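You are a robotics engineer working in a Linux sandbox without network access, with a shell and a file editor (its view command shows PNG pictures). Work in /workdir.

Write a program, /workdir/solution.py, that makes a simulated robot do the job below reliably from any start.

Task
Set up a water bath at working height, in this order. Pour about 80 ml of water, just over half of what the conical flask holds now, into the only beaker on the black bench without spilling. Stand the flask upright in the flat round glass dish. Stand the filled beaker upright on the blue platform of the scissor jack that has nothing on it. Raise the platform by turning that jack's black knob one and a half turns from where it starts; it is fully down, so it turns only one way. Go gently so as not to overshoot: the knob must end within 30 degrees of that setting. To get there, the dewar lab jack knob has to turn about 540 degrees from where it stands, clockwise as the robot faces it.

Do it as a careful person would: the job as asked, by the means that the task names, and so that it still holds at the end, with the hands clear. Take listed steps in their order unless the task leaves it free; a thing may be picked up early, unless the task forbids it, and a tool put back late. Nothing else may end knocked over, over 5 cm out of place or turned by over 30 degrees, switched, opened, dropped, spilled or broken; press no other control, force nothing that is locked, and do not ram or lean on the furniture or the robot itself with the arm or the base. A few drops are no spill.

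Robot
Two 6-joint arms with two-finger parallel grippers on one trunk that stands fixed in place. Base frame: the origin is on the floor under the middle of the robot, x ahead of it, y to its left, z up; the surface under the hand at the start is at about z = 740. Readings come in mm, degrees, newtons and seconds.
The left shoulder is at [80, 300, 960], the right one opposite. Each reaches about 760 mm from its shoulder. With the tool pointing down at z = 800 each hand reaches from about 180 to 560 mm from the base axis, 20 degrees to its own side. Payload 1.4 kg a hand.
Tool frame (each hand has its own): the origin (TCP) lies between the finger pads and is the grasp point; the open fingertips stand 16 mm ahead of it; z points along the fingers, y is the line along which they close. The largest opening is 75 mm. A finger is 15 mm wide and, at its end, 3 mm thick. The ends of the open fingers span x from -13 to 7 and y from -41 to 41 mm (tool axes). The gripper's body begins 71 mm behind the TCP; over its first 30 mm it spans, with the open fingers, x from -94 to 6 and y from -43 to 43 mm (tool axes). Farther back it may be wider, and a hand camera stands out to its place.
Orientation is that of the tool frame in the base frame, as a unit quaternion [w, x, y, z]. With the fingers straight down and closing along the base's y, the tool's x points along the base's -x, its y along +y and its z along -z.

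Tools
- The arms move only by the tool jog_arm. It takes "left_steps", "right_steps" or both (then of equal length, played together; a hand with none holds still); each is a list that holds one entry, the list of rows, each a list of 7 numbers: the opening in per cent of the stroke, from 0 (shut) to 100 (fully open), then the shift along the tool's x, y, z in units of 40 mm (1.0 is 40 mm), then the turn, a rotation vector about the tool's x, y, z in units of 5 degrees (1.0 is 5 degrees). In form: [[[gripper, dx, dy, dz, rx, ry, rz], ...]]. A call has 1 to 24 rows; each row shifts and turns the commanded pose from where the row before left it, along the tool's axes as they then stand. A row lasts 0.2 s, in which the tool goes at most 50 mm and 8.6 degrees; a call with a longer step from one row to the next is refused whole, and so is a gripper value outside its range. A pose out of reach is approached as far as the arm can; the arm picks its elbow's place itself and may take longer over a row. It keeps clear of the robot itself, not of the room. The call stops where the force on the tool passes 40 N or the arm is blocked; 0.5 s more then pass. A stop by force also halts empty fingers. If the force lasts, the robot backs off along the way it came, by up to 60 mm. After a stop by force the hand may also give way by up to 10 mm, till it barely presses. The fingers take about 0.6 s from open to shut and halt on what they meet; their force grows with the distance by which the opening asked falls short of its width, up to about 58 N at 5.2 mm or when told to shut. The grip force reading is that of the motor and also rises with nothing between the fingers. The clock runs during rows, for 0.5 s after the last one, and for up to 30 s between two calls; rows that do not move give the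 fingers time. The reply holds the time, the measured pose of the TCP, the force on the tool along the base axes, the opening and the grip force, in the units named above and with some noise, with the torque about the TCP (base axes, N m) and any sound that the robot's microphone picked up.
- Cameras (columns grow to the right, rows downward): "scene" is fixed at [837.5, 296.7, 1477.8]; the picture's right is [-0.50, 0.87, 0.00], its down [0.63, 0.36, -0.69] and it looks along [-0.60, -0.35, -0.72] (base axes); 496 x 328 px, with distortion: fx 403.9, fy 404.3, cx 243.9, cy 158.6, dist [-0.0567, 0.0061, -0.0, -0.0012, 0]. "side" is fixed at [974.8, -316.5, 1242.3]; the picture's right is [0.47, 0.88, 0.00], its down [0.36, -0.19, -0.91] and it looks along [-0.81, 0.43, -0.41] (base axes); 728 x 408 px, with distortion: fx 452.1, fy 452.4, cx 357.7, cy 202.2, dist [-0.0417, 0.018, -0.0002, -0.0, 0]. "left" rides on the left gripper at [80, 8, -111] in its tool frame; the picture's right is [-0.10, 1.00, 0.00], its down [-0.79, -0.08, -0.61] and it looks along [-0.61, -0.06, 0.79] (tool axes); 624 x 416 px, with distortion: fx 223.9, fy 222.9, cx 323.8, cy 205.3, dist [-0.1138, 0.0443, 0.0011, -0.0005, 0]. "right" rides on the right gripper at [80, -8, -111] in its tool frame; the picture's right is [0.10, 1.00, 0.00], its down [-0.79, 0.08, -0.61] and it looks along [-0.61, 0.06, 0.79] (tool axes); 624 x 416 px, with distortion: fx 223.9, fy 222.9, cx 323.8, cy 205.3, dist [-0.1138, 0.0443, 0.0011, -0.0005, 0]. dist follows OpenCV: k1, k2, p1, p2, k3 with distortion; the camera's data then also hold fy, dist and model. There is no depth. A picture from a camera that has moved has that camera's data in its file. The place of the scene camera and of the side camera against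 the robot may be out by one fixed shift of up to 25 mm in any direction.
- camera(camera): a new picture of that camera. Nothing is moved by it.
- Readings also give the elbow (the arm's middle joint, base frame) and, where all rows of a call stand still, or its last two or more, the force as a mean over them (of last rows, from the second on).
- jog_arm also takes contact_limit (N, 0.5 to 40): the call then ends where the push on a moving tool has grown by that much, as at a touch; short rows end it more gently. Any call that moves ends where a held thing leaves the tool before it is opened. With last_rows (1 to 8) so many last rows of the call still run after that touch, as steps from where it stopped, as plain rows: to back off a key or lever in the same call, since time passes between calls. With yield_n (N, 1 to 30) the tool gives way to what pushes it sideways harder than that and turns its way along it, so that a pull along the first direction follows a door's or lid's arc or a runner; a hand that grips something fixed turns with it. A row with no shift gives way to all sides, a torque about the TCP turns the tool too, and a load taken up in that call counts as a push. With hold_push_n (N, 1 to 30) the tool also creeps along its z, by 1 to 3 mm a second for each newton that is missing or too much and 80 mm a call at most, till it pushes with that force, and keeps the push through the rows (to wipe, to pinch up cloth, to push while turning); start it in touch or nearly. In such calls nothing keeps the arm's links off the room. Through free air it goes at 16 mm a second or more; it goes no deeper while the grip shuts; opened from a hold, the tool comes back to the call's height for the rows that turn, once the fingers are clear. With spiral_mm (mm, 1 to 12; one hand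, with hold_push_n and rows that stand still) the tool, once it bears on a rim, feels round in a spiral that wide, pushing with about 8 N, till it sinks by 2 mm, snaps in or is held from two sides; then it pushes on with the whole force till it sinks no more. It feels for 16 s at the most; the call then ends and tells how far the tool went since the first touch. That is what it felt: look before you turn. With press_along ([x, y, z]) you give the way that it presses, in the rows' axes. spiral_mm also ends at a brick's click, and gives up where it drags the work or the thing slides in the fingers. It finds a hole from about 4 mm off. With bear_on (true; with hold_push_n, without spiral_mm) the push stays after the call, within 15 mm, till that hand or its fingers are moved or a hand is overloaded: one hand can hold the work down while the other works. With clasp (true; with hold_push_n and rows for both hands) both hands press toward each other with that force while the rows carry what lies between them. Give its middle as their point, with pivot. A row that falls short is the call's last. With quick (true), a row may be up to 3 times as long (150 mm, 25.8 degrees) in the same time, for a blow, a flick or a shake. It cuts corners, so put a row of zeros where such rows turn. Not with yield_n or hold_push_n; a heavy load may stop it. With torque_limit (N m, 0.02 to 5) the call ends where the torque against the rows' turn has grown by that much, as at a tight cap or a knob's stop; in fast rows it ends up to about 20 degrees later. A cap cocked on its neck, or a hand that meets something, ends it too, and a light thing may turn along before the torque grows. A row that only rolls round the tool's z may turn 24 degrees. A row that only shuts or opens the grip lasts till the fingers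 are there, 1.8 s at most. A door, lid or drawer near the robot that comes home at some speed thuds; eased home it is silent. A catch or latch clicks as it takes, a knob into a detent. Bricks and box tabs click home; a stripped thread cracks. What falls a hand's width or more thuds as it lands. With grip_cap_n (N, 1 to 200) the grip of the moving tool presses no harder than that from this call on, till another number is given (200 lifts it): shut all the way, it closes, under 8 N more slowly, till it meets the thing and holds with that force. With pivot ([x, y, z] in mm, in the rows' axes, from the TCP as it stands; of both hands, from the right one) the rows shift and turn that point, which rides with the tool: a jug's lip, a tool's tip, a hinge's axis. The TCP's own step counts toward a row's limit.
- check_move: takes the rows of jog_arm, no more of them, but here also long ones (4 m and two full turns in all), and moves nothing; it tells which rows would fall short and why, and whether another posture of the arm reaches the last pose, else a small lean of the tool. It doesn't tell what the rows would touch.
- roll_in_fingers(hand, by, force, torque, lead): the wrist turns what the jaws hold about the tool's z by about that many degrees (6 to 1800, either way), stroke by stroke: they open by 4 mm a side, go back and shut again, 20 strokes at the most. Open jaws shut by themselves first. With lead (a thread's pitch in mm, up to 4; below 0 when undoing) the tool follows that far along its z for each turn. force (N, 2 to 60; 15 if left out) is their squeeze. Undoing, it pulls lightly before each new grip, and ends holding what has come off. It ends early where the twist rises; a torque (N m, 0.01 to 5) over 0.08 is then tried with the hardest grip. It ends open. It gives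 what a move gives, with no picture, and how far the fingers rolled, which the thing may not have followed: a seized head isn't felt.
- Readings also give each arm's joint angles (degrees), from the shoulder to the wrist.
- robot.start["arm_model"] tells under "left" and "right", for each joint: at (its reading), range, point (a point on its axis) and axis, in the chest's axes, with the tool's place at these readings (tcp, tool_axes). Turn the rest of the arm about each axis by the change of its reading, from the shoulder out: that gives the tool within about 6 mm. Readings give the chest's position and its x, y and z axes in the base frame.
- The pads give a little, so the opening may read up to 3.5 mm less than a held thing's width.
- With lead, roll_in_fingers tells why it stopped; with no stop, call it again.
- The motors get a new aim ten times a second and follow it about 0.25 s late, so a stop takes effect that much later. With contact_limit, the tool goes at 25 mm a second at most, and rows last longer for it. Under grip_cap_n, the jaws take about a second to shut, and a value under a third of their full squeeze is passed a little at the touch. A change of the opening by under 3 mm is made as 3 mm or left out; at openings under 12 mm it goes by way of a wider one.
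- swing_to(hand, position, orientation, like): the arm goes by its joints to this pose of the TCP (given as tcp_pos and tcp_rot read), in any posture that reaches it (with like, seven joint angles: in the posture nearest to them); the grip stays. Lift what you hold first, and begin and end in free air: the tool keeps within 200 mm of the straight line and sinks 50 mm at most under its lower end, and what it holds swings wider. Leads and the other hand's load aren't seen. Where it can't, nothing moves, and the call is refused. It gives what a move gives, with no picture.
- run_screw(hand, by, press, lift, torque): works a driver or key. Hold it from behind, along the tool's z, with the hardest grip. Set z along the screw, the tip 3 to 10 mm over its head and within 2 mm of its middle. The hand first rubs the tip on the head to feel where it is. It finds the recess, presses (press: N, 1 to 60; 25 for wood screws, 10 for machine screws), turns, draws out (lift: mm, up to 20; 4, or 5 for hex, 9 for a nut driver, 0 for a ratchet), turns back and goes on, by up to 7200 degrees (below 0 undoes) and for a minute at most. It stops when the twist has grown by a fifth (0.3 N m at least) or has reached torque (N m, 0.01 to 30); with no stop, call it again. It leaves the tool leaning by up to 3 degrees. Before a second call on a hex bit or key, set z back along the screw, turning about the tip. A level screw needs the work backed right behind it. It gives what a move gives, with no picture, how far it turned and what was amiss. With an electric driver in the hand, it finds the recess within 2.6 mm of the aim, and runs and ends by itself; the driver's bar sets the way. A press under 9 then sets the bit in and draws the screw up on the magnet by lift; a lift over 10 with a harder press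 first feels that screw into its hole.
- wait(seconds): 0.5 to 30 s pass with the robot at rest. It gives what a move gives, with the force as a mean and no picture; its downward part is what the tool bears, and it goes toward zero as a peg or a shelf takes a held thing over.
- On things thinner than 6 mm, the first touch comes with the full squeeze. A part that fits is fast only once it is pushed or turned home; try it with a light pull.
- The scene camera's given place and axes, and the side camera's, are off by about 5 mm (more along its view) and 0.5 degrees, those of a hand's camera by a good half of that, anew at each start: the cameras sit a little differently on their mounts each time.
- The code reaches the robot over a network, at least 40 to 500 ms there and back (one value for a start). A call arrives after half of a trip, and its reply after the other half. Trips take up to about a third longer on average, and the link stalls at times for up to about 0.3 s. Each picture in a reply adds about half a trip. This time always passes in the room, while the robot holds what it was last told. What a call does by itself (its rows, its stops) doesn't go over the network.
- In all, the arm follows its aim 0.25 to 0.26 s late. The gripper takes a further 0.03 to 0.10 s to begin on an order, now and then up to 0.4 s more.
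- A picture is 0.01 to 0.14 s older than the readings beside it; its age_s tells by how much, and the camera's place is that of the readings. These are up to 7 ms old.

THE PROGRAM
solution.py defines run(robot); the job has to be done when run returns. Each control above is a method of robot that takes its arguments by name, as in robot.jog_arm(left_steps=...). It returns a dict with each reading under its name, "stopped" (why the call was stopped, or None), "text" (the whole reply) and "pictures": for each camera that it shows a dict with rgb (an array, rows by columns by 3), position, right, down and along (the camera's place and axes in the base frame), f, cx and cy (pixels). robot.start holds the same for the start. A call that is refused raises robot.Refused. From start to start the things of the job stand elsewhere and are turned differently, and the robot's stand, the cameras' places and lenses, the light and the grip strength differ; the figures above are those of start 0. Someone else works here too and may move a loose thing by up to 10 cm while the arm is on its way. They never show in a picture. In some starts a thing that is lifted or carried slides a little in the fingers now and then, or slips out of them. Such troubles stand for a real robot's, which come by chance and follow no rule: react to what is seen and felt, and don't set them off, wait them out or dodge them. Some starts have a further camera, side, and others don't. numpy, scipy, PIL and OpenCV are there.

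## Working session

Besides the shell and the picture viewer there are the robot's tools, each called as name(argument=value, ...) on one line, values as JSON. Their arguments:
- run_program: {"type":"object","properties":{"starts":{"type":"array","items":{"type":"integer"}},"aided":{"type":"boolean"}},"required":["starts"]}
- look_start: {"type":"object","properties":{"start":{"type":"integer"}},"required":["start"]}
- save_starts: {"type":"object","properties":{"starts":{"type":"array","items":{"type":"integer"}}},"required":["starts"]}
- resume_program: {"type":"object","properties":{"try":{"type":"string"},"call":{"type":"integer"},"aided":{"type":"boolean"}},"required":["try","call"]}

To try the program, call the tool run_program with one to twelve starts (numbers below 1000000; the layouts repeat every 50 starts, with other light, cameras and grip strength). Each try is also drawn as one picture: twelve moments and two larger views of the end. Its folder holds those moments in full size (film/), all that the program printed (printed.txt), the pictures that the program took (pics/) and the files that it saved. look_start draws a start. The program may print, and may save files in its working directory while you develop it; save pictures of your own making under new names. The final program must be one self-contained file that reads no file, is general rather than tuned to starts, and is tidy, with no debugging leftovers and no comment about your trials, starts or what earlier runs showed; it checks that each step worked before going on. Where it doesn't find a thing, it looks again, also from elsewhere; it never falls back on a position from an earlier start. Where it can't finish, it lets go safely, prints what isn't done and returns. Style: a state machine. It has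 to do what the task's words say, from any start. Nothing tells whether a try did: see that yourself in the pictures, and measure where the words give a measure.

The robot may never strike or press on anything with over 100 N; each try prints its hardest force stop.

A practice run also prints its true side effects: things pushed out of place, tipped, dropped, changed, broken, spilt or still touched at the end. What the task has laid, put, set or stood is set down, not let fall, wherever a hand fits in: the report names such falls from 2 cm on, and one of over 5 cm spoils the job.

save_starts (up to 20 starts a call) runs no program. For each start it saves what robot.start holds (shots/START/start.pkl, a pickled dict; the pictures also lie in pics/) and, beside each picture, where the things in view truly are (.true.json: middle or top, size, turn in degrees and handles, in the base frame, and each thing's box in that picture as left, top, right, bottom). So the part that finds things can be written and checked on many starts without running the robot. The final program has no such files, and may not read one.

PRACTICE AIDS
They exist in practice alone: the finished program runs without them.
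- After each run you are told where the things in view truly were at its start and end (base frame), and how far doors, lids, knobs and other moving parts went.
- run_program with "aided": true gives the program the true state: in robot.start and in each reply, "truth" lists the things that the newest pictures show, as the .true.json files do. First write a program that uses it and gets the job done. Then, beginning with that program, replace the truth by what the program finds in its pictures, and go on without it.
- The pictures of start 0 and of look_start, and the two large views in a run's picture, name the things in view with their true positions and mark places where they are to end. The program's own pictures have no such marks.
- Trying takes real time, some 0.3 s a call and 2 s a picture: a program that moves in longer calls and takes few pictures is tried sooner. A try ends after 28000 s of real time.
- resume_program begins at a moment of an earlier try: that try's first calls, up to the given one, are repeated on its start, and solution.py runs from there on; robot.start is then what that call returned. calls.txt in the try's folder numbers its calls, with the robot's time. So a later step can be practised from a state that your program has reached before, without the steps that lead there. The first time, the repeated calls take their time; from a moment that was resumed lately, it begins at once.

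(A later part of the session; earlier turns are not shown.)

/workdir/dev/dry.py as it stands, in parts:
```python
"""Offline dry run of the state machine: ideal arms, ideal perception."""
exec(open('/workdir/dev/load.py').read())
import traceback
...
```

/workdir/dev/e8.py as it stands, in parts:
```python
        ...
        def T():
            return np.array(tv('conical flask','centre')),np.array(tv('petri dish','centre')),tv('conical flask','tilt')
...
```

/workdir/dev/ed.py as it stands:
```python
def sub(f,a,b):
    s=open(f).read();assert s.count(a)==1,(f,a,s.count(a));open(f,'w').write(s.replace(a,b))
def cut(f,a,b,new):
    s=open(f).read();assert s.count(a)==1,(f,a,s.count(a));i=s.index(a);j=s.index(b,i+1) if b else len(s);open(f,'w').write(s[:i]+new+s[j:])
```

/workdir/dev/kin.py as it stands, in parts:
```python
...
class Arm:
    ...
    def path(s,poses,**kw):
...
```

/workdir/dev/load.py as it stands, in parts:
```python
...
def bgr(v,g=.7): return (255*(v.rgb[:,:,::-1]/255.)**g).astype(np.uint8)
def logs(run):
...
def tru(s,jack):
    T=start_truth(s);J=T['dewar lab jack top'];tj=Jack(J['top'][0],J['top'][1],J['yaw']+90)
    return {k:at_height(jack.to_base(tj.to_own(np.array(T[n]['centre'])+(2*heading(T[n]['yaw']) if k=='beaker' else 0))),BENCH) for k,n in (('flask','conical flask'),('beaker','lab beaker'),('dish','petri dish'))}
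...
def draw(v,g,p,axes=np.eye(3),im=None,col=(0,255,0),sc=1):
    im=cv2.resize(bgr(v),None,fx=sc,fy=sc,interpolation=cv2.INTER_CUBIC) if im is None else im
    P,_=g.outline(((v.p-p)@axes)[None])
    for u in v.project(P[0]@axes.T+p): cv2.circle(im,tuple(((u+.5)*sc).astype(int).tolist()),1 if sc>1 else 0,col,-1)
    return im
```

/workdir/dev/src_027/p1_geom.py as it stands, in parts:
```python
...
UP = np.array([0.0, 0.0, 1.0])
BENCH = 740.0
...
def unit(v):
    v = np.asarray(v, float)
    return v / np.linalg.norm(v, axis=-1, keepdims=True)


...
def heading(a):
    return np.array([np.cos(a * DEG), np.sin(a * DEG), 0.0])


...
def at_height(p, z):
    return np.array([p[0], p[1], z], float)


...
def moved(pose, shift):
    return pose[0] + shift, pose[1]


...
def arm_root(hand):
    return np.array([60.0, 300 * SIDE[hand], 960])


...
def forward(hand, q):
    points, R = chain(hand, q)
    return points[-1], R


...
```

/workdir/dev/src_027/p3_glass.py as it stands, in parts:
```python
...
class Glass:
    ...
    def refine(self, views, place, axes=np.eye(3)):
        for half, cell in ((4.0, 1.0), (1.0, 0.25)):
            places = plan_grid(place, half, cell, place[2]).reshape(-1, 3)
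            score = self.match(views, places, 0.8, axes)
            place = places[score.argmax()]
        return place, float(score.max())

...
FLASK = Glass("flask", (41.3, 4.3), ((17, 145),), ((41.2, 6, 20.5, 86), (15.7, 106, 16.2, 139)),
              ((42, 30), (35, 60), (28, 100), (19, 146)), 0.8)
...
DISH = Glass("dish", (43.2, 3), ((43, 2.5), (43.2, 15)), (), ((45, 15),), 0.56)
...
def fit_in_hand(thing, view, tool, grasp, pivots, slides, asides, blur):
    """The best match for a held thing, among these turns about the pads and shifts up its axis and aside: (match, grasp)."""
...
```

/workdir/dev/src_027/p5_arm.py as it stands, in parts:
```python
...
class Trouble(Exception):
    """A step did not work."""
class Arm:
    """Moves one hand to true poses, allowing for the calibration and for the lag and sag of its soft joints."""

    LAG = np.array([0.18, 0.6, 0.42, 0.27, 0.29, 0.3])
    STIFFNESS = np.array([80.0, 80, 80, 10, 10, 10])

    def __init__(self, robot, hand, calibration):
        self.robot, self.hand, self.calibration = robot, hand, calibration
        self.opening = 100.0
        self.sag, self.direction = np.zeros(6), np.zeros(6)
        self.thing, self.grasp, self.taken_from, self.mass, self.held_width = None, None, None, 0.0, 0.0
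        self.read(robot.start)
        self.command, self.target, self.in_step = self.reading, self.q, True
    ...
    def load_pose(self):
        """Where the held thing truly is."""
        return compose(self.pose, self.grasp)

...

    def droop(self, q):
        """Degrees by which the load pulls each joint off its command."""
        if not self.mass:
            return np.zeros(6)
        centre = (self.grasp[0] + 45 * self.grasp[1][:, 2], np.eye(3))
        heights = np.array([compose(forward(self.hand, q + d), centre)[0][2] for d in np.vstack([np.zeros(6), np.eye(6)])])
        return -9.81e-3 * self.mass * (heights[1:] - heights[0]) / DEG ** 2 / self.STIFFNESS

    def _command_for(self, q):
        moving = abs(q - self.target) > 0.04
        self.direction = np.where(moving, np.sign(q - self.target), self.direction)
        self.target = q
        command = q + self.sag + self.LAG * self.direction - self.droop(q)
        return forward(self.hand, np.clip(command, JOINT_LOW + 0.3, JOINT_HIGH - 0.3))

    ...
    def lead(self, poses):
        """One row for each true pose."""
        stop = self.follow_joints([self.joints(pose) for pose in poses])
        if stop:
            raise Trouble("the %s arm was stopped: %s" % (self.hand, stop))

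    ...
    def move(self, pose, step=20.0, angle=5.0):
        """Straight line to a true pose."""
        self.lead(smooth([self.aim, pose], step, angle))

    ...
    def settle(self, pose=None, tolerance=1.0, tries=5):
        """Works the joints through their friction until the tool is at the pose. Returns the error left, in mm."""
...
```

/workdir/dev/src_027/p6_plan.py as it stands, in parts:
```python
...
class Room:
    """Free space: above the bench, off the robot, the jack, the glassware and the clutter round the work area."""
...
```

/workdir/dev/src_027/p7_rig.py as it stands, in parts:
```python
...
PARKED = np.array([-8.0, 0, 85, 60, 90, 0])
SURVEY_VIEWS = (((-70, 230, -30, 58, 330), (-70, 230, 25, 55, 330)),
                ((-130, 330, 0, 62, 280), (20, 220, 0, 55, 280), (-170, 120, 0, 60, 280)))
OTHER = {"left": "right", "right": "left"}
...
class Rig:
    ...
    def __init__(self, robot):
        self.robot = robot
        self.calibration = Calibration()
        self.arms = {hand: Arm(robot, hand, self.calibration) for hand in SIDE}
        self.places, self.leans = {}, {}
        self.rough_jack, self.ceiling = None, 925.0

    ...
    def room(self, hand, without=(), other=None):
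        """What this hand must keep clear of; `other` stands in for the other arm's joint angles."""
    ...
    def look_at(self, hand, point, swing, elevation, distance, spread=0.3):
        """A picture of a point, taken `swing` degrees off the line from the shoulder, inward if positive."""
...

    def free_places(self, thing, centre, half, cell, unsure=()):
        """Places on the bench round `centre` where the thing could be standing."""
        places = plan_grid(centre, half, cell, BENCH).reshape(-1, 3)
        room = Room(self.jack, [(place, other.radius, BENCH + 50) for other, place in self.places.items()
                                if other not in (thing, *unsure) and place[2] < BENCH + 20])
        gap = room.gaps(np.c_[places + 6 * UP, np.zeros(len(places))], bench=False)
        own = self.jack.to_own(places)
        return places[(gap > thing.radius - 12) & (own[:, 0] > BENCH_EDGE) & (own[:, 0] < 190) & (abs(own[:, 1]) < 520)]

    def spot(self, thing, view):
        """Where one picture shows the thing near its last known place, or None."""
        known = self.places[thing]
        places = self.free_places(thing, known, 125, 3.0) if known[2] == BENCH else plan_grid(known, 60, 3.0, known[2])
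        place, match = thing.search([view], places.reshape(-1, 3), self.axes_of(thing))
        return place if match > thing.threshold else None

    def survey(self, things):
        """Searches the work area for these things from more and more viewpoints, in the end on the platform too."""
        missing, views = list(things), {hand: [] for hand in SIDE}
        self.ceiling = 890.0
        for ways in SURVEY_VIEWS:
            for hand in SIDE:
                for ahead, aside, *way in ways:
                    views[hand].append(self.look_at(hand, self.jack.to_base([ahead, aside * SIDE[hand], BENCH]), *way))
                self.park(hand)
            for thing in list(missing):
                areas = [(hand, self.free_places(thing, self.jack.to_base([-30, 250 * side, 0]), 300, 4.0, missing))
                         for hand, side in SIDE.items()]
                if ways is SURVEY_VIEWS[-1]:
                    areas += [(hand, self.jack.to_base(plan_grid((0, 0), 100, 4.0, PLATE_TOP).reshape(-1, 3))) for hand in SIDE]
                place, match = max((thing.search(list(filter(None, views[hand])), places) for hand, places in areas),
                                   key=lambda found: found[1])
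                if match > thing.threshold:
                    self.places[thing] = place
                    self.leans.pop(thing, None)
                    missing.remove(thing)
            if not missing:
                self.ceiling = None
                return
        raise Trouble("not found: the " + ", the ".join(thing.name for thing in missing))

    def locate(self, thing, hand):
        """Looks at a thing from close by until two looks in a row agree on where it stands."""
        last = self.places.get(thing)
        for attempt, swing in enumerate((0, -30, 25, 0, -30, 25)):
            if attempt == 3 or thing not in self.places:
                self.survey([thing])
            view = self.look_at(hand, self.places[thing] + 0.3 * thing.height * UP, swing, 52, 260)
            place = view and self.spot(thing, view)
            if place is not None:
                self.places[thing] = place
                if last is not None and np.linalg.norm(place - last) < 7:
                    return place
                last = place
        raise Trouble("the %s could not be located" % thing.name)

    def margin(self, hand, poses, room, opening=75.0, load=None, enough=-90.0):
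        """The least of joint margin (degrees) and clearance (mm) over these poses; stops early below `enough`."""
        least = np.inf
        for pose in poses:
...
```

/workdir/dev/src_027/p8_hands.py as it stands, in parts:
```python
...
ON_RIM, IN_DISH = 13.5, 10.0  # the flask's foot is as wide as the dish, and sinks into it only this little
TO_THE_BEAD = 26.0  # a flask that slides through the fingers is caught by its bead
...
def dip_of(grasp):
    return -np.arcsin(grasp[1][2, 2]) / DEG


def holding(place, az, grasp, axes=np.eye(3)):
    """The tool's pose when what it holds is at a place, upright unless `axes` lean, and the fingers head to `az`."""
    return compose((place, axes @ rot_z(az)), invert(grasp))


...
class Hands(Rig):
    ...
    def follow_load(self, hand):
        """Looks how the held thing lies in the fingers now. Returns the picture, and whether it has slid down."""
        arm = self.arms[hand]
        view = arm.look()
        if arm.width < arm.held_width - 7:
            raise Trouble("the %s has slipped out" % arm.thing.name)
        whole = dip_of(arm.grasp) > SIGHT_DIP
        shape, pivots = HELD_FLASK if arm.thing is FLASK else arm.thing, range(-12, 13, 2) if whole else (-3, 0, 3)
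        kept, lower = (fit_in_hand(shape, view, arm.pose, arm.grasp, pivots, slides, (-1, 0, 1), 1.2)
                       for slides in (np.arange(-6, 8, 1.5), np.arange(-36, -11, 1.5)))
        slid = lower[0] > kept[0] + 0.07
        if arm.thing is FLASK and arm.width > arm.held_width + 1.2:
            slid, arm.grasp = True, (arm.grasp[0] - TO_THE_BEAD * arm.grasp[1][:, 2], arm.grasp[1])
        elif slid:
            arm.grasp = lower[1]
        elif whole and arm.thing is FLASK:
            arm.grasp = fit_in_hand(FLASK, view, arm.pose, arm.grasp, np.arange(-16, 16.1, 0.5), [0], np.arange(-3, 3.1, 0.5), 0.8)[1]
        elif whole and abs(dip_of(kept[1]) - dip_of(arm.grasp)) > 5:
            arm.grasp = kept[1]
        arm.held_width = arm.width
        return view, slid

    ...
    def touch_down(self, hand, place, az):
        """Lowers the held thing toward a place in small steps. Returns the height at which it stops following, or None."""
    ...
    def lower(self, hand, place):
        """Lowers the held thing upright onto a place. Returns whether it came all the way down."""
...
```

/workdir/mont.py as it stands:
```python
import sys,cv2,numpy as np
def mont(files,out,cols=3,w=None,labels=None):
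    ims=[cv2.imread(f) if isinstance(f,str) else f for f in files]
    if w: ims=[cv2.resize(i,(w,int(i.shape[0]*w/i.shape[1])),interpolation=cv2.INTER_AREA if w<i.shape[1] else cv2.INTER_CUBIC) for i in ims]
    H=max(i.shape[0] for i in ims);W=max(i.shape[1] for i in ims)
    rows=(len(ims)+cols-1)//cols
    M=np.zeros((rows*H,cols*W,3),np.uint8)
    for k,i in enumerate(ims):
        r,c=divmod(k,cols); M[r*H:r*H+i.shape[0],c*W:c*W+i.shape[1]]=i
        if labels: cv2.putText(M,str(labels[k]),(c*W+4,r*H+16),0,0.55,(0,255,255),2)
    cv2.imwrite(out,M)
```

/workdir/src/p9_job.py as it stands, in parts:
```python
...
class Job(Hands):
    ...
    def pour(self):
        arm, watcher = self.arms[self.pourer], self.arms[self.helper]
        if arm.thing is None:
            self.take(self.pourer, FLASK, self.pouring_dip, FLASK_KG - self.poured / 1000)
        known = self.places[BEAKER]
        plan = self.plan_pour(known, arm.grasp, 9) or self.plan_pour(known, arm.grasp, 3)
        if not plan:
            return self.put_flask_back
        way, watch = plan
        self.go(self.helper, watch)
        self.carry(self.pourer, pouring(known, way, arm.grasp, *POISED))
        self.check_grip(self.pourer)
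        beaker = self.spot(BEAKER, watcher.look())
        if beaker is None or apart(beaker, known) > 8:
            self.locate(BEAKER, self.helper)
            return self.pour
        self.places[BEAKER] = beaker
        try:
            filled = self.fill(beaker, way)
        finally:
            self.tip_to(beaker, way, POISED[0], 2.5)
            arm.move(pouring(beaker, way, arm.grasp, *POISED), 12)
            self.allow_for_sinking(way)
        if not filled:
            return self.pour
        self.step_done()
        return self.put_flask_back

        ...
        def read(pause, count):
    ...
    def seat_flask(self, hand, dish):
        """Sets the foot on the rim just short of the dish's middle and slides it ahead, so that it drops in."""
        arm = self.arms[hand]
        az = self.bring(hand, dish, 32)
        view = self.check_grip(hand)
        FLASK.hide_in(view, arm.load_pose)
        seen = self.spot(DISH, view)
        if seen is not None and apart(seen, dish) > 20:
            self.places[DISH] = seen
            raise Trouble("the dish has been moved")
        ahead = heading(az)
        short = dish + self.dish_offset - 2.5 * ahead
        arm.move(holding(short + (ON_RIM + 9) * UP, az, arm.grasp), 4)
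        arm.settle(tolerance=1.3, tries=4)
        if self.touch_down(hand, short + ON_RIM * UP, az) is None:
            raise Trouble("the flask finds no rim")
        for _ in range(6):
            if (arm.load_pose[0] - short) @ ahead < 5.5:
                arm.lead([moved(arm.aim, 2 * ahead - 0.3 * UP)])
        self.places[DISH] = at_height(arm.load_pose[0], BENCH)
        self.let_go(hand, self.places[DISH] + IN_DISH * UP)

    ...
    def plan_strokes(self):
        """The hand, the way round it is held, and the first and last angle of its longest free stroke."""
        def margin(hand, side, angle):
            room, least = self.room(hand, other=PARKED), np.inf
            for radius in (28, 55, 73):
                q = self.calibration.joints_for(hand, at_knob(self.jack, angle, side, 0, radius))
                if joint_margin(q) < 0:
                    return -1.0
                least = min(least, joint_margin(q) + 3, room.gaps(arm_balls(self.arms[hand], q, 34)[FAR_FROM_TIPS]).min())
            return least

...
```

```bash
cd /workdir; cat > dev/tmp.py <<'EOF'
exec(open('/workdir/dev/load.py').read())
ims=[]
for run in ('028_start27','028_start31'):
    D=logs(run)
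    for l in D['views']:
        if 'check_grip' in l['tag'] and ('seat' in l['tag'] or 'aim' in l['tag']):
            im=bgr(l['v']);cv2.putText(im,'%s %.0f %s'%(run,l['t'],l['tag'][:12]),(10,400),0,.6,(0,255,255));ims.append(im)
while len(ims)%2: ims.append(0*ims[0])
cv2.imwrite('v/s.png',np.vstack([np.hstack(ims[i:i+2]) for i in range(0,len(ims),2)]))
D=logs('028_start5');T=tru(5,D['jack']);print(T)
ims=[]
for l in D['views']:
    if 'survey' in l['tag'] and l['v'].name=='right' and l['t']<56:
        v=l['v'];im=draw(v,DISH,T['dish']);draw(v,DISH,np.array([620.5,-182.7,740]),im=im,col=(0,0,255));ims+= [bgr(v),im]
        print(l['t'],DISH.refine([v],T['dish']),DISH.refine([v],np.array([620.5,-182.7,740])))
cv2.imwrite('v/s2.png',np.vstack([np.hstack(ims[i:i+2]) for i in range(0,len(ims),2)]))
EOF
python3 dev/tmp.py; grep FIT runs/028_start31/trace.txt
```

```text
{'flask': array([ 468.66, -234.41,  740.  ]), 'beaker': array([367.47, 273.57, 740.  ]), 'dish': array([ 259.22, -327.24,  740.  ])}
46.6 (array([ 258.72, -324.24,  740.  ]), 0.14813967452120938) (array([ 618.75, -177.7 ,  740.  ]), 0.493838464932395)
50.3 (array([ 261.97, -330.74,  740.  ]), 0.6073315066690567) (array([ 620. , -185.2,  740. ]), 0.524438078711887)
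  90 FIT flask foot shift [ 0.   1.  -1.5] ddip 0.0 m 1.16 true tilt 1
  90 FIT flask foot shift [  9.1   1.  -16.1] ddip 4.0 m 0.60 true tilt 1
  90 FIT flask foot shift [-1.   0.5 -0. ] ddip -0.5 m 1.36 true tilt 1
  95 FIT flask foot shift [ 4.1  1.  -4.4] ddip 2.0 m 1.06 true tilt 1
  95 FIT flask foot shift [  8.8   1.  -11.6] ddip 4.0 m 0.95 true tilt 1
  95 FIT flask foot shift [1. 3. 0.] ddip 0.5 m 1.33 true tilt 1
  101 FIT flask foot shift [ 3.9 -1.   1.6] ddip 2.0 m 0.52 true tilt 1
  101 FIT flask foot shift [ 13.2   1.  -11.2] ddip 6.0 m 0.25 true tilt 1
  101 FIT flask foot shift [ 6.9 -2.5  0.3] ddip 3.5 m 0.55 true tilt 1
  156 FIT flask foot shift [ 4.2 -1.   0. ] ddip 2.0 m 0.86 true tilt 4
  156 FIT flask foot shift [ 13.7  -1.  -11.3] ddip 6.0 m 0.65 true tilt 4
  156 FIT flask foot shift [3.1 1.5 0. ] ddip 1.5 m 0.97 true tilt 4
    163 FIT flask foot shift [-7.8 -1.   7.8] ddip -4.0 m 1.11 true tilt 2
    163 FIT flask foot shift [  4.6   1.  -11.9] ddip 2.0 m 0.71 true tilt 2
    163 FIT flask foot shift [-3.1 -2.   0.1] ddip -1.5 m 1.23 true tilt 2
  210 FIT flask foot shift [-4.  -1.   1.6] ddip -2.0 m 0.94 true tilt 0
  210 FIT flask foot shift [  9.6   1.  -20.6] ddip 4.0 m 0.69 true tilt 0
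  210 FIT flask foot shift [-4.1 -2.5  0.1] ddip -2.0 m 1.18 true tilt 0
  219 FIT flask foot shift [-0.   1.   4.5] ddip 0.0 m 0.75 true tilt 1
  219 FIT flask foot shift [ 13.6   1.  -12.7] ddip 6.0 m 0.53 true tilt 1
  219 FIT flask foot shift [3.  3.  0.1] ddip 1.5 m 1.11 true tilt 1
  225 FIT flask foot shift [ 0.  -1.   4.5] ddip 0.0 m 0.52 true tilt 1
  225 FIT flask foot shift [-27.3   1.  -12.2] ddip -12.0 m 0.25 true tilt 1
  225 FIT flask foot shift [31.1 -2.   4.3] ddip 15.5 m 0.46 true tilt 1
```

View /workdir/v/s.png

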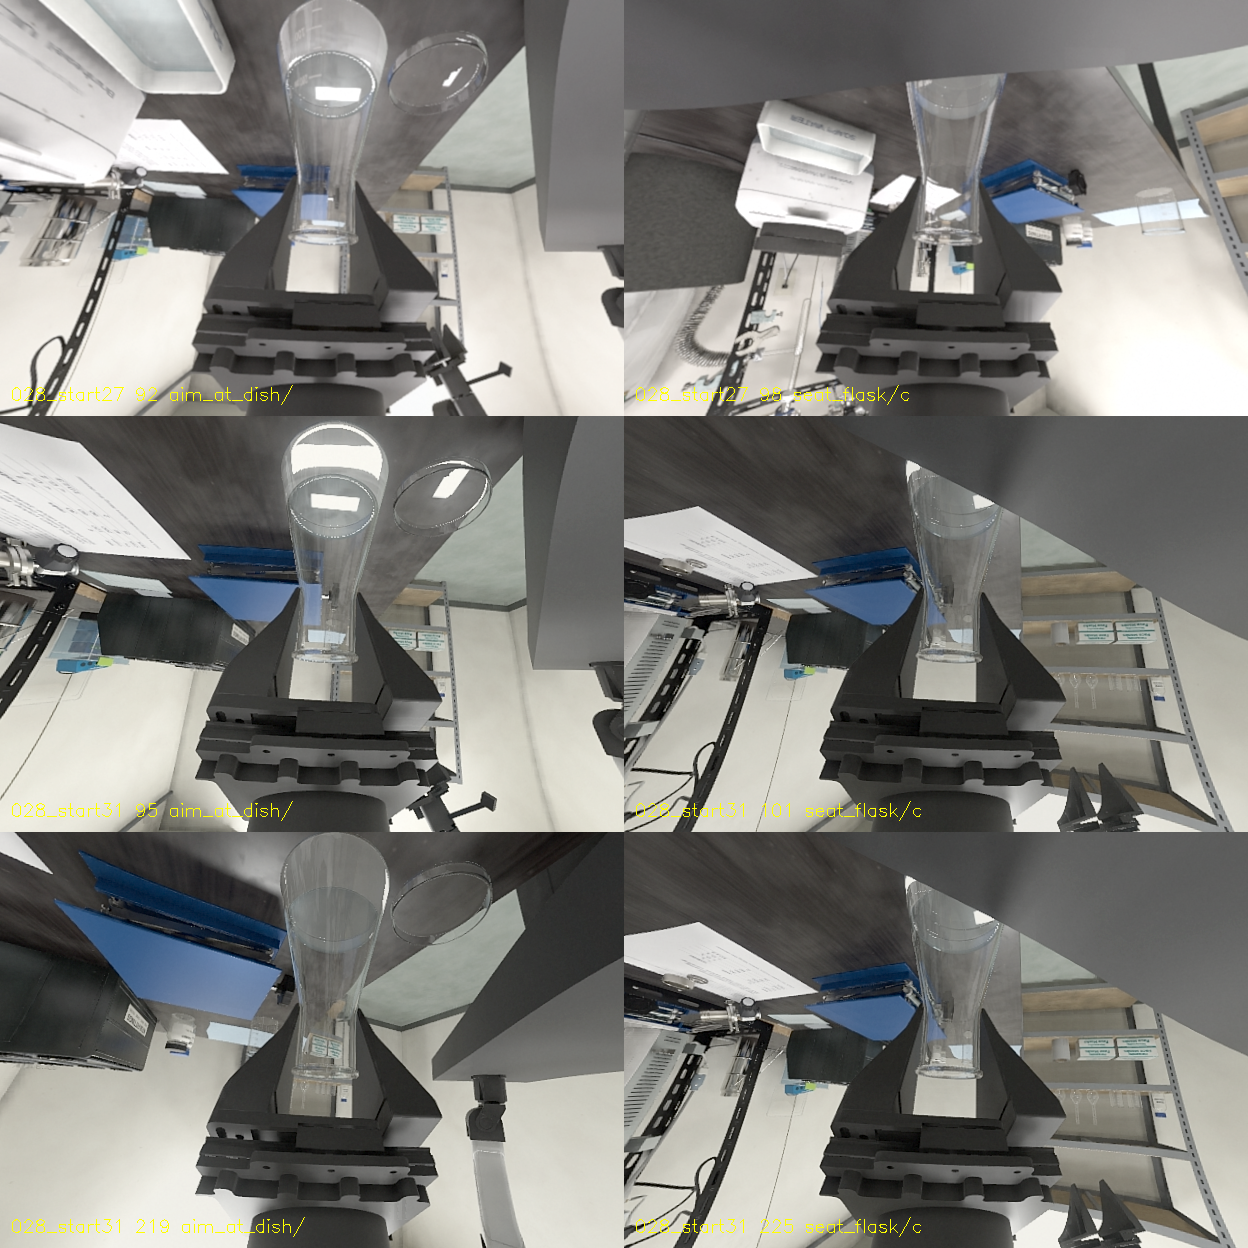

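View /workdir/v/s2.png

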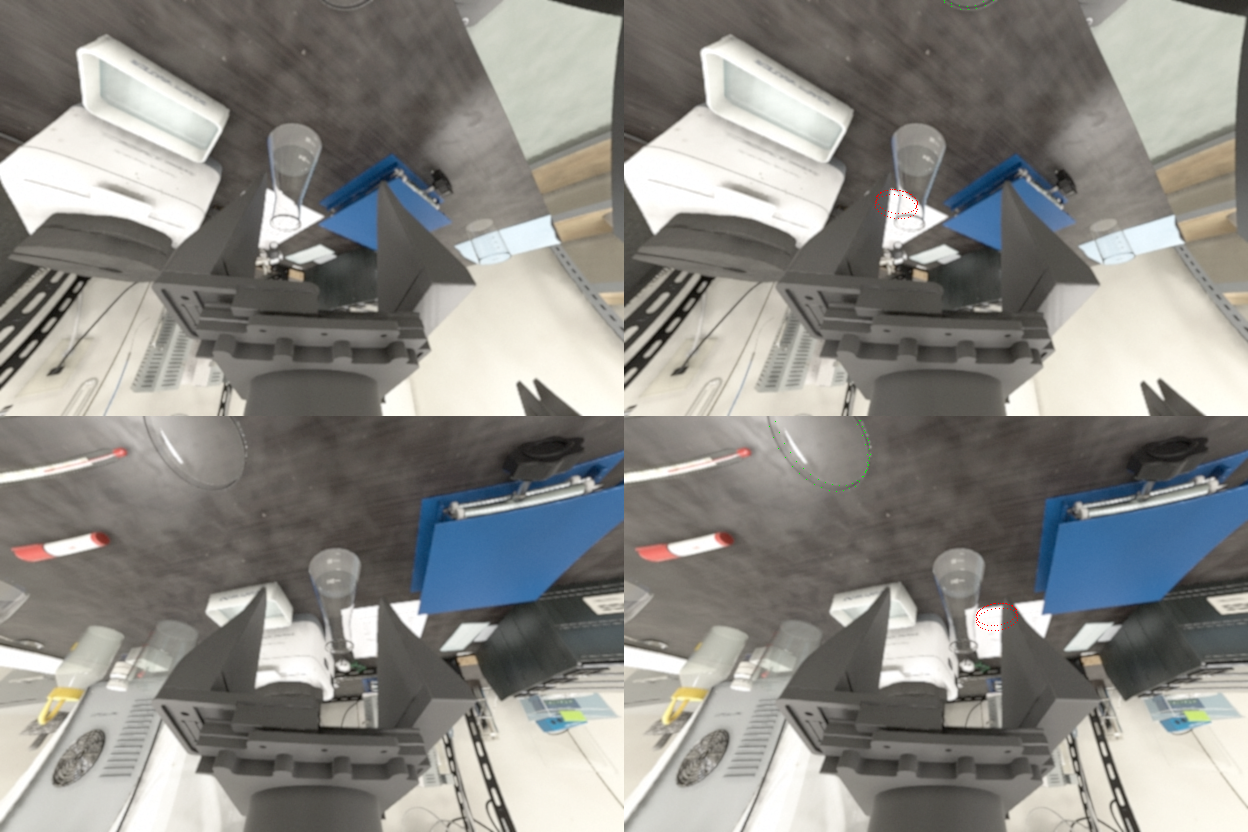

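```bash
cd /workdir; cat > dev/tmp.py <<'EOF'
exec(open('/workdir/dev/load.py').read())
for run,t0,t1 in (('028_start27',97,110),('028_start31',100,112),('028_start31',224,236)):
    D=logs(run)
    for r in D['q']:
        if t0<=r['t']<=t1 and r['hand']=='right': print('%.0f'%r['t'],r['tag'][-10:],'q-target',(r['q']-r['target']).round(2),'cmd-q',(r['cmd']-r['q']).round(2),'dir',r['dir'].astype(int))
    print(r['q'])
EOF
python3 dev/tmp.py; grep -h "FIT beaker" runs/02[12]*/trace.txt | head -30
```

```text
98 lask/carry q-target [ 0.14 -0.42  0.19  0.13 -0.36 -0.15] cmd-q [ 0.04 -0.49 -1.14 -0.56  1.45  0.49] dir [ 1 -1 -1  1  1  1]
98 check_grip q-target [ 0.14 -0.42  0.19  0.13 -0.36 -0.25] cmd-q [ 0.04 -0.49 -1.14 -0.56  1.45  0.59] dir [ 1 -1 -1  1  1  1]
101 seat_flask q-target [ 0.05  0.13  0.27 -0.01  0.11 -0.15] cmd-q [-0.23  0.15 -1.18 -0.17 -0.1  -0.13] dir [-1  1 -1  1 -1 -1]
102 seat_flask q-target [-0.45 -0.87  0.07  0.09 -0.39 -0.05] cmd-q [ 0.18 -0.27 -1.23 -0.27  0.29  0.43] dir [-1 -1 -1  1 -1  1]
103 seat_flask q-target [ 0.35  1.03 -0.23 -0.11  0.51  0.35] cmd-q [ 0.17 -0.07 -1.06 -0.67  0.26  0.03] dir [ 1  1 -1 -1  1  1]
104 seat_flask q-target [ 0.15 -0.87  0.07  0.09 -0.19 -0.25] cmd-q [-0.24 -0.3  -0.25 -0.22 -0.12 -0.29] dir [-1 -1  1  1 -1 -1]
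105 seat_flask q-target [ 0.25  0.93 -0.03  0.09  0.51  0.65] cmd-q [-0.34 -0.1  -1.05 -0.22  0.03 -0.23] dir [-1  1 -1  1  1  1]
106 touch_down q-target [0.05 0.63 0.03 0.04 0.31 0.45] cmd-q [-0.14  0.2  -0.27 -0.7   0.23 -0.03] dir [-1  1  1 -1  1  1]
107 touch_down q-target [ 0.05  0.61 -0.11  0.19  0.31  0.45] cmd-q [-0.14  0.22 -0.13 -0.86  0.23 -0.03] dir [-1  1  1 -1  1  1]
108 touch_down q-target [ 0.05  0.28 -0.64  0.96  0.31  0.45] cmd-q [-0.14  0.55  0.4  -1.62  0.23 -0.03] dir [-1  1  1 -1  1  1]
109 touch_down q-target [ 0.05  0.03 -1.06  1.63  0.31  0.35] cmd-q [-0.14  0.8   0.83 -2.29  0.23  0.07] dir [-1  1  1 -1  1  1]
110 seat_flask q-target [ 0.46  0.13 -1.16  1.59  0.33 -0.03] cmd-q [-0.55  0.7   0.09 -2.26 -0.37 -0.15] dir [-1  1 -1 -1 -1 -1]
[-8.  -0.2 84.9 60.1 90.   0. ]
101 check_grip q-target [-0.48 -0.44  0.22 -0.02 -0.45 -0.29] cmd-q [ 0.66 -0.6  -0.4  -1.06  1.2   0.66] dir [ 1 -1  1  1  1  1]
103 seat_flask q-target [-0.11  0.51 -0.32  0.32 -0.06  0.15] cmd-q [-0.07 -0.35 -0.67 -1.23  0.18  0.2 ] dir [-1  1 -1  1 -1  1]
104 seat_flask q-target [ 0.19 -0.49 -0.12  0.02 -0.16  0.15] cmd-q [ 0.07 -0.98  0.23 -1.77  0.28 -0.55] dir [ 1 -1  1 -1 -1 -1]
106 seat_flask q-target [-0.31  0.01  0.28  0.22  0.14 -0.35] cmd-q [-0.01  0.26 -0.11 -1.36  0.66 -0.26] dir [-1  1  1  1  1 -1]
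106 seat_flask q-target [-0.01  0.01 -0.22 -0.18 -0.46 -0.05] cmd-q [ 0.38 -1.04 -0.74 -1.7   0.58  0.4 ] dir [ 1 -1 -1 -1 -1  1]
108 seat_flask q-target [-0.01 -0.19 -0.12  0.12  0.14  0.05] cmd-q [ 0.38 -0.84  0.1  -1.19  0.97  0.3 ] dir [ 1 -1  1  1  1  1]
109 touch_down q-target [ 0.18  0.32 -0.    0.19  0.44  0.24] cmd-q [ 0.18 -0.16 -0.01 -1.79  0.67  0.11] dir [ 1  1  1 -1  1  1]
110 touch_down q-target [ 0.27  0.13 -0.18  0.26  0.54  0.33] cmd-q [ 0.09  0.04  0.18 -1.87  0.57  0.01] dir [ 1  1  1 -1  1  1]
111 touch_down q-target [ 0.27 -0.08 -0.56  0.74  0.83  0.33] cmd-q [ 0.1   0.25  0.55 -2.35  0.28  0.02] dir [ 1  1  1 -1  1  1]
[-8.2  0.1 83.9 60.8 90.  -0.1]
225 check_grip q-target [-0.29  0.47 -0.24 -0.07 -0.52 -0.46] cmd-q [ 0.47 -0.31 -0.78 -0.98  1.3   0.81] dir [ 1  1 -1  1  1  1]
228 seat_flask q-target [ 0.45  0.24 -0.34 -0.17  0.53  0.43] cmd-q [-0.63 -0.08 -0.57 -0.16 -0.66 -0.72] dir [-1  1 -1  1 -1 -1]
229 seat_flask q-target [-0.05 -0.16 -0.24  0.03  0.03 -0.07] cmd-q [-0.64 -1.16  0.5  -0.12 -0.75 -0.72] dir [-1 -1  1  1 -1 -1]
230 seat_flask q-target [ 0.05 -0.06  0.16 -0.17 -0.17 -0.07] cmd-q [-0.27  0.16  0.37  0.08 -0.55  0.04] dir [ 1  1  1  1 -1  1]
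232 touch_down q-target [-0.05  0.63  0.18 -0.08 -0.37 -0.07] cmd-q [-0.16 -0.53  0.35 -0.55 -0.35  0.04] dir [ 1  1  1 -1 -1  1]
233 touch_down q-target [ 0.14  0.4   0.01  0.11 -0.47  0.02] cmd-q [-0.36 -0.3   0.52 -0.74 -0.25 -0.05] dir [ 1  1  1 -1 -1  1]
234 touch_down q-target [-0.06  0.07 -0.45  0.81 -0.57  0.02] cmd-q [-0.15  0.03  0.98 -1.44 -0.15 -0.05] dir [ 1  1  1 -1 -1  1]
235 touch_down q-target [-0.07 -0.28 -0.81  1.41 -0.58  0.02] cmd-q [-0.15  0.38  1.34 -2.04 -0.15 -0.04] dir [ 1  1  1 -1 -1  1]
236 seat_flask q-target [-0.11 -0.29 -0.82  1.28 -0.5  -0.23] cmd-q [-0.46  0.39  0.52 -1.91 -0.22 -0.39] dir [-1  1 -1 -1 -1 -1]
[-8.2  0.1 83.9 60.8 90.  -0.1]
    79 FIT beaker foot shift [0. 1. 0.] ddip 0.0 m 0.74 true tilt 1
    79 FIT beaker foot shift [ 15.1   1.  -22.5] ddip 12.0 m 0.25 true tilt 1
    84 FIT beaker foot shift [-3.5  1.  -1.4] ddip -4.0 m 0.79 true tilt 1
    84 FIT beaker foot shift [ 14.8   0.  -21. ] ddip 12.0 m 0.32 true tilt 1
    352 FIT beaker foot shift [-11.5   1.   -4.6] ddip -12.0 m 0.42 true tilt 1
    352 FIT beaker foot shift [ -4.8   0.  -19.3] ddip -4.0 m 0.09 true tilt 1
    358 FIT beaker foot shift [ 0. -1.  3.] ddip 0.0 m 0.64 true tilt 12
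    358 FIT beaker foot shift [  0.  -1. -12.] ddip 0.0 m 0.16 true tilt 12
    90 FIT beaker foot shift [0. 0. 0.] ddip 0.0 m 1.03 true tilt 0
    90 FIT beaker foot shift [ -0.   0. -15.] ddip 0.0 m 0.31 true tilt 0
    94 FIT beaker foot shift [0. 0. 0.] ddip 0.0 m 0.90 true tilt 1
    94 FIT beaker foot shift [  6.6   1.  -13.1] ddip 6.0 m 0.24 true tilt 1
    367 FIT beaker foot shift [ 0. -1.  0.] ddip 0.0 m 1.02 true tilt 1
    367 FIT beaker foot shift [ -7.3  -1.  -19. ] ddip -6.0 m 0.14 true tilt 1
    374 FIT beaker foot shift [-1.8 -1.  -1.4] ddip -2.0 m 0.75 true tilt 0
    374 FIT beaker foot shift [ -5.   -1.  -20.7] ddip -4.0 m 0.08 true tilt 0
    93 FIT beaker foot shift [-1.8  1.  -1.5] ddip -2.0 m 0.80 true tilt 0
    93 FIT beaker foot shift [ -0.    0.  -19.5] ddip 0.0 m 0.18 true tilt 0
    96 FIT beaker foot shift [-0.  -1.  -1.5] ddip 0.0 m 0.88 true tilt 1
    96 FIT beaker foot shift [  3.   -1.  -35.9] ddip 2.0 m 0.18 true tilt 1
    393 FIT beaker foot shift [ 0.   0.  -1.5] ddip 0.0 m 1.04 true tilt 0
    393 FIT beaker foot shift [ -8.5  -1.  -30.9] ddip -6.0 m 0.18 true tilt 0
    401 FIT beaker foot shift [ 1.8  0.  -1.5] ddip 2.0 m 0.97 true tilt 0
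    401 FIT beaker foot shift [ -4.8   1.  -19.3] ddip -4.0 m 0.06 true tilt 0
```

```bash
cd /workdir; cat > dev/tmp.py <<'EOF'
exec(open('/workdir/dev/load.py').read())
rows=[]
for run in sorted(glob.glob('runs/02[1-8]_start*')):
    if not os.path.exists(run+'/log.pkl'): continue
    D=pickle.load(open(run+'/log.pkl','rb'));out=[]
    for h in ('right','left'):
        Q=[r for r in D['q'] if r['hand']==h];X=[]
        for a,b in zip(Q,Q[1:]):
            if b['cmd'] is None or b['mass'] or a['mass'] or 'stroke' in b['tag'] or 'let_go' in b['tag'] or b['width']<70: continue
            mv=b['q']-a['q'];X.append(np.r_[b['cmd']-b['q'],b['dir']*(abs(mv)>.15),b['n'],b['q'],np.hypot(*(b['pose'][0]-arm_root(h))[:2])])
        X=np.array(X)
        if len(X)<25: continue
        rows.append(X);f=[]
        for j in range(6):
            p,m=X[X[:,6+j]>.5,j],X[X[:,6+j]<-.5,j];f.append((np.median(p)-np.median(m))/2)
        print(run[5:],h,len(X),np.round(f,2))
X=np.vstack(rows)
for lo,hi in ((0,200),(200,280),(280,360),(360,440),(440,700)):
  for small in (0,1):
    Y=X[(X[:,-1]>lo)&(X[:,-1]<=hi)&((X[:,12]<=3)==small)]
    print(lo,hi,small,len(Y),np.round([(np.median(Y[Y[:,6+j]>.5,j])-np.median(Y[Y[:,6+j]<-.5,j]))/2 for j in range(6)],2),np.round([np.std(Y[Y[:,6+j]>.5,j]) for j in range(6)],2))
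EOF
python3 dev/tmp.py 2>/dev/null
```

```text
021_start19 right 41 [0.22 0.68 0.69 0.38 0.42 0.28]
021_start19 left 105 [0.17 0.59 0.37 0.37 0.29 0.35]
021_start4 right 144 [0.19 0.42 0.48 0.34 0.19 0.21]
021_start4 left 134 [0.27 0.54 0.4  0.38 0.28 0.18]
021_start6 left 27 [0.23 0.58 0.43 0.24 0.42 0.23]
022_start27 right 241 [-0.02  0.2   0.37  0.27  0.22  0.12]
022_start27 left 46 [0.12 0.61 0.44 0.37 0.26 0.24]
022_start4 right 78 [0.24 0.59 0.57 0.35 0.31 0.29]
022_start4 left 40 [0.22 0.57 0.41 0.39 0.27 0.3 ]
022_start6 right 67 [0.14 0.53 0.45 0.39 0.35 0.24]
022_start6 left 44 [0.23 0.59 0.42 0.31 0.44 0.23]
023_start2 right 84 [0.28 0.63 0.51 0.34 0.24 0.31]
023_start27 right 49 [0.21 0.42 0.52 0.29 0.31 0.34]
023_start31 right 42 [0.24 0.45 0.38 0.26 0.23 0.2 ]
024_start2 right 87 [0.31 0.6  0.46 0.34 0.27 0.3 ]
024_start31 right 54 [0.18 0.43 0.51 0.3  0.19 0.13]
025_start13 right 29 [0.21 0.84 0.54 0.44 0.32 0.35]
025_start2 right 50 [0.24 0.75 0.43 0.32 0.36 0.33]
025_start27 right 69 [0.15 0.42 0.42 0.4  0.24 0.26]
026_start2 right 86 [0.22 0.54 0.44 0.32 0.23 0.28]
026_start31 right 97 [0.24 0.36 0.37 0.32 0.22 0.3 ]
027_start2 right 110 [0.24 0.72 0.35 0.29 0.23 0.29]
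027_start31 right 124 [0.19 0.42 0.49 0.26 0.26 0.25]
028_start27 right 41 [0.19 0.49 0.34 0.32 0.2  0.29]
028_start31 right 66 [0.24 0.45 0.43 0.21 0.27 0.27]
028_start5 right 30 [0.24 0.63 0.29 0.32 0.31 0.37]
0 200 0 47 [0.33 0.33 0.56 0.35 0.33 0.55] [0.5  0.3  0.33 0.32 0.22 0.66]
0 200 1 48 [0.18 0.72 0.53 0.23 0.35 0.43] [0.22 0.02 0.29 0.29 0.15 0.34]
200 280 0 261 [0.23 0.3  0.58 0.3  0.26 0.24] [0.4  0.49 0.45 0.32 0.24 0.42]
200 280 1 293 [0.18 0.38 0.43 0.23 0.26 0.37] [0.45 0.41 0.36 0.35 0.25 0.49]
280 360 0 242 [0.22 0.54 0.37 0.29 0.31 0.27] [0.24 0.24 0.34 0.32 0.29 0.29]
280 360 1 257 [0.26 0.58 0.35 0.25 0.27 0.25] [0.14 0.27 0.33 0.16 0.17 0.14]
360 440 0 250 [0.19 0.6  0.53 0.42 0.18 0.2 ] [0.23 0.3  0.34 0.33 0.31 0.23]
360 440 1 213 [0.2  0.58 0.5  0.33 0.23 0.27] [0.2  0.25 0.22 0.33 0.22 0.21]
440 700 0 148 [0.19 0.82 0.48 0.34 0.22 0.31] [0.13 0.36 0.33 0.5  0.18 0.21]
440 700 1 226 [0.14 0.84 0.51 0.32 0.29 0.26] [0.12 0.24 0.27 0.29 0.17 0.14]
```

```bash
cd /workdir; cat > /tmp/ed1.py <<'EOF'
exec(open('/workdir/dev/ed.py').read())
A='/workdir/src/p5_arm.py';H='/workdir/src/p8_hands.py';J='/workdir/src/p9_job.py';R='/workdir/src/p7_rig.py'
sub(A,"    LAG = np.array([0.18, 0.6, 0.42, 0.27, 0.29, 0.3])\n","")
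sub(A,"""    def droop(self, q):
""",'''    def lag(self, q):
        """Degrees by which friction holds each joint back; the shoulder's grows with the reach."""
        reach = np.hypot(*(forward(self.hand, q)[0] - arm_root(self.hand))[:2])
        return np.array([0.18, max(0.2, (reach - 90) / 480), 0.42, 0.27, 0.25, 0.27])

    def droop(self, q):
''')
sub(A,"self.LAG * self.direction","self.lag(q) * self.direction")
cut(H,"        slid = lower[0] > kept[0] + 0.07\n","        arm.held_width = arm.width\n",'''        slid = lower[0] > max(kept[0] + 0.07, 0.8 * shape.threshold)
        if arm.thing is FLASK and arm.width > arm.held_width + 1.2:
            slid, arm.grasp = True, (arm.grasp[0] - TO_THE_BEAD * arm.grasp[1][:, 2], arm.grasp[1])
        elif slid:
            arm.grasp = lower[1]
        elif whole and arm.thing is FLASK:
            match, grasp = fit_in_hand(FLASK, view, arm.pose, arm.grasp, np.arange(-16, 16.1, 0.5), [0], np.arange(-3, 3.1, 0.5), 0.8)
            arm.grasp = grasp if match > FLASK.threshold else arm.grasp
        elif whole and kept[0] > shape.threshold and abs(dip_of(kept[1]) - dip_of(arm.grasp)) > 5:
            arm.grasp = kept[1]
''')
cut(J,"        ahead = heading(az)\n","        self.places[DISH] = at_height(arm.load_pose[0], BENCH)",'''        short, beyond = (dish + self.dish_offset + distance * heading(az) for distance in (-2.5, 3.5))
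        arm.move(holding(short + (ON_RIM + 9) * UP, az, arm.grasp), 4)
        arm.settle(tolerance=1.5, tries=3)
        if self.touch_down(hand, short + ON_RIM * UP, az) is None:
            raise Trouble("the flask finds no rim")
        for _ in range(7):
            way = at_height(beyond - arm.load_pose[0], 0)
            if way @ heading(az) > 0.5 or np.linalg.norm(way) > 2.5:
                arm.lead([moved(arm.aim, 2 * unit(way) - 0.3 * UP)])
''')
# survey: one more view near the bench's edge, and doubted places
sub(R,"""SURVEY_VIEWS = (((-70, 230, -30, 58, 330), (-70, 230, 25, 55, 330)),
                ((-130, 330, 0, 62, 280), (20, 220, 0, 55, 280), (-170, 120, 0, 60, 280)))""",
"""SURVEY_VIEWS = (((-70, 230, -30, 58, 330), (-150, 320, 0, 62, 290), (-70, 230, 25, 55, 330)),
                ((20, 220, 0, 55, 280), (-170, 120, 0, 60, 280), (-120, 420, 0, 62, 280)))""")
sub(R,"        self.places, self.leans = {}, {}\n","        self.places, self.leans, self.mirages = {}, {}, []\n")
cut(R,"        room = Room(self.jack, [(place, other.radius, BENCH + 50)","        gap = room.gaps",'''        room = Room(self.jack, [(place, other.radius, BENCH + 50) for other, place in self.places.items()
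                                if other not in (thing, *unsure) and place[2] < BENCH + 20]
                    + [(place, 0, BENCH + 50) for other, place in self.mirages if other is thing])
''')
sub(R,"""        raise Trouble("not found: the " """,'''        self.mirages.clear()
        raise Trouble("not found: the " ''')
cut(R,"        last = self.places.get(thing)\n","    def margin(",'''        last = self.places.get(thing)
        for attempt in range(3):
            if attempt or thing not in self.places:
                self.survey([thing])
            for swing in (0, -30, 25):
                view = self.look_at(hand, self.places[thing] + 0.3 * thing.height * UP, swing, 52, 260)
                place = view and self.spot(thing, view)
                if place is not None:
                    self.places[thing] = place
                    if last is not None and np.linalg.norm(place - last) < 7:
                        return place
                    last = place
            self.mirages.append((thing, self.places[thing]))
        raise Trouble("the %s could not be located" % thing.name)

''')
EOF
python3 /tmp/ed1.py; ./build.sh e8; OMP_NUM_THREADS=1 python3 dev/dry.py 'range(0,50,5)' 2>&1 | tail -12
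```

```text
ok 10 of 10 moved ['0', '5', '15', '20', '35'] knob views [28, 28, 28, 28, 28, 28, 28, 28, 34, 34] cpu max 4 t max 669
```

```bash
cd /workdir; cat > /tmp/ed1.py <<'EOF'
exec(open('/workdir/dev/ed.py').read())
R='/workdir/src/p7_rig.py'
sub(R,"        self.places, self.leans, self.mirages = {}, {}, []\n","        self.places, self.leans = {}, {}\n")
sub(R,"[(place, 0, BENCH + 50) for other, place in self.mirages if other is thing]","[(place, 0, BENCH + 50) for place in ruled_out]")
sub(R,"cell, unsure=()):","cell, unsure=(), ruled_out=()):")
sub(R,"        self.mirages.clear()\n","")
sub(R,"def survey(self, things):","def survey(self, things, ruled_out=()):")
sub(R,"300, 4.0, missing))","300, 4.0, missing, ruled_out))")
sub(R,"        last = self.places.get(thing)\n","        last, ruled_out = self.places.get(thing), []\n")
sub(R,"self.survey([thing])","self.survey([thing], ruled_out)")
sub(R,"self.mirages.append((thing, self.places[thing]))","ruled_out.append(self.places[thing])")
EOF
python3 /tmp/ed1.py; ./build.sh e8; OMP_NUM_THREADS=1 python3 dev/dry.py 'range(0,50,25)' 2>&1 | tail -12
```

```text
0 ok t=566 cpu=3 looks=66 ml=78 moves=2 {'joint': (10, 'pour<dry<pour'), 'body': (9, 'move<close_in<arrange b10 [-49. 229. 856.]'), 'arms': (33, 'move<stroke<turn_knob')} [('right', 28)]
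25 ok t=535 cpu=2 looks=61 ml=78 moves=1 {'joint': (11, 'stroke<turn_knob<turn_knob'), 'body': (9, 'move<close_in<stand_beaker b11 [-180.  195.  856.]'), 'arms': (31, 'tip_to<fill<pour')} [('left', 28)]
ok 2 of 2 moved ['0'] knob views [28, 28] cpu max 3 t max 566
```

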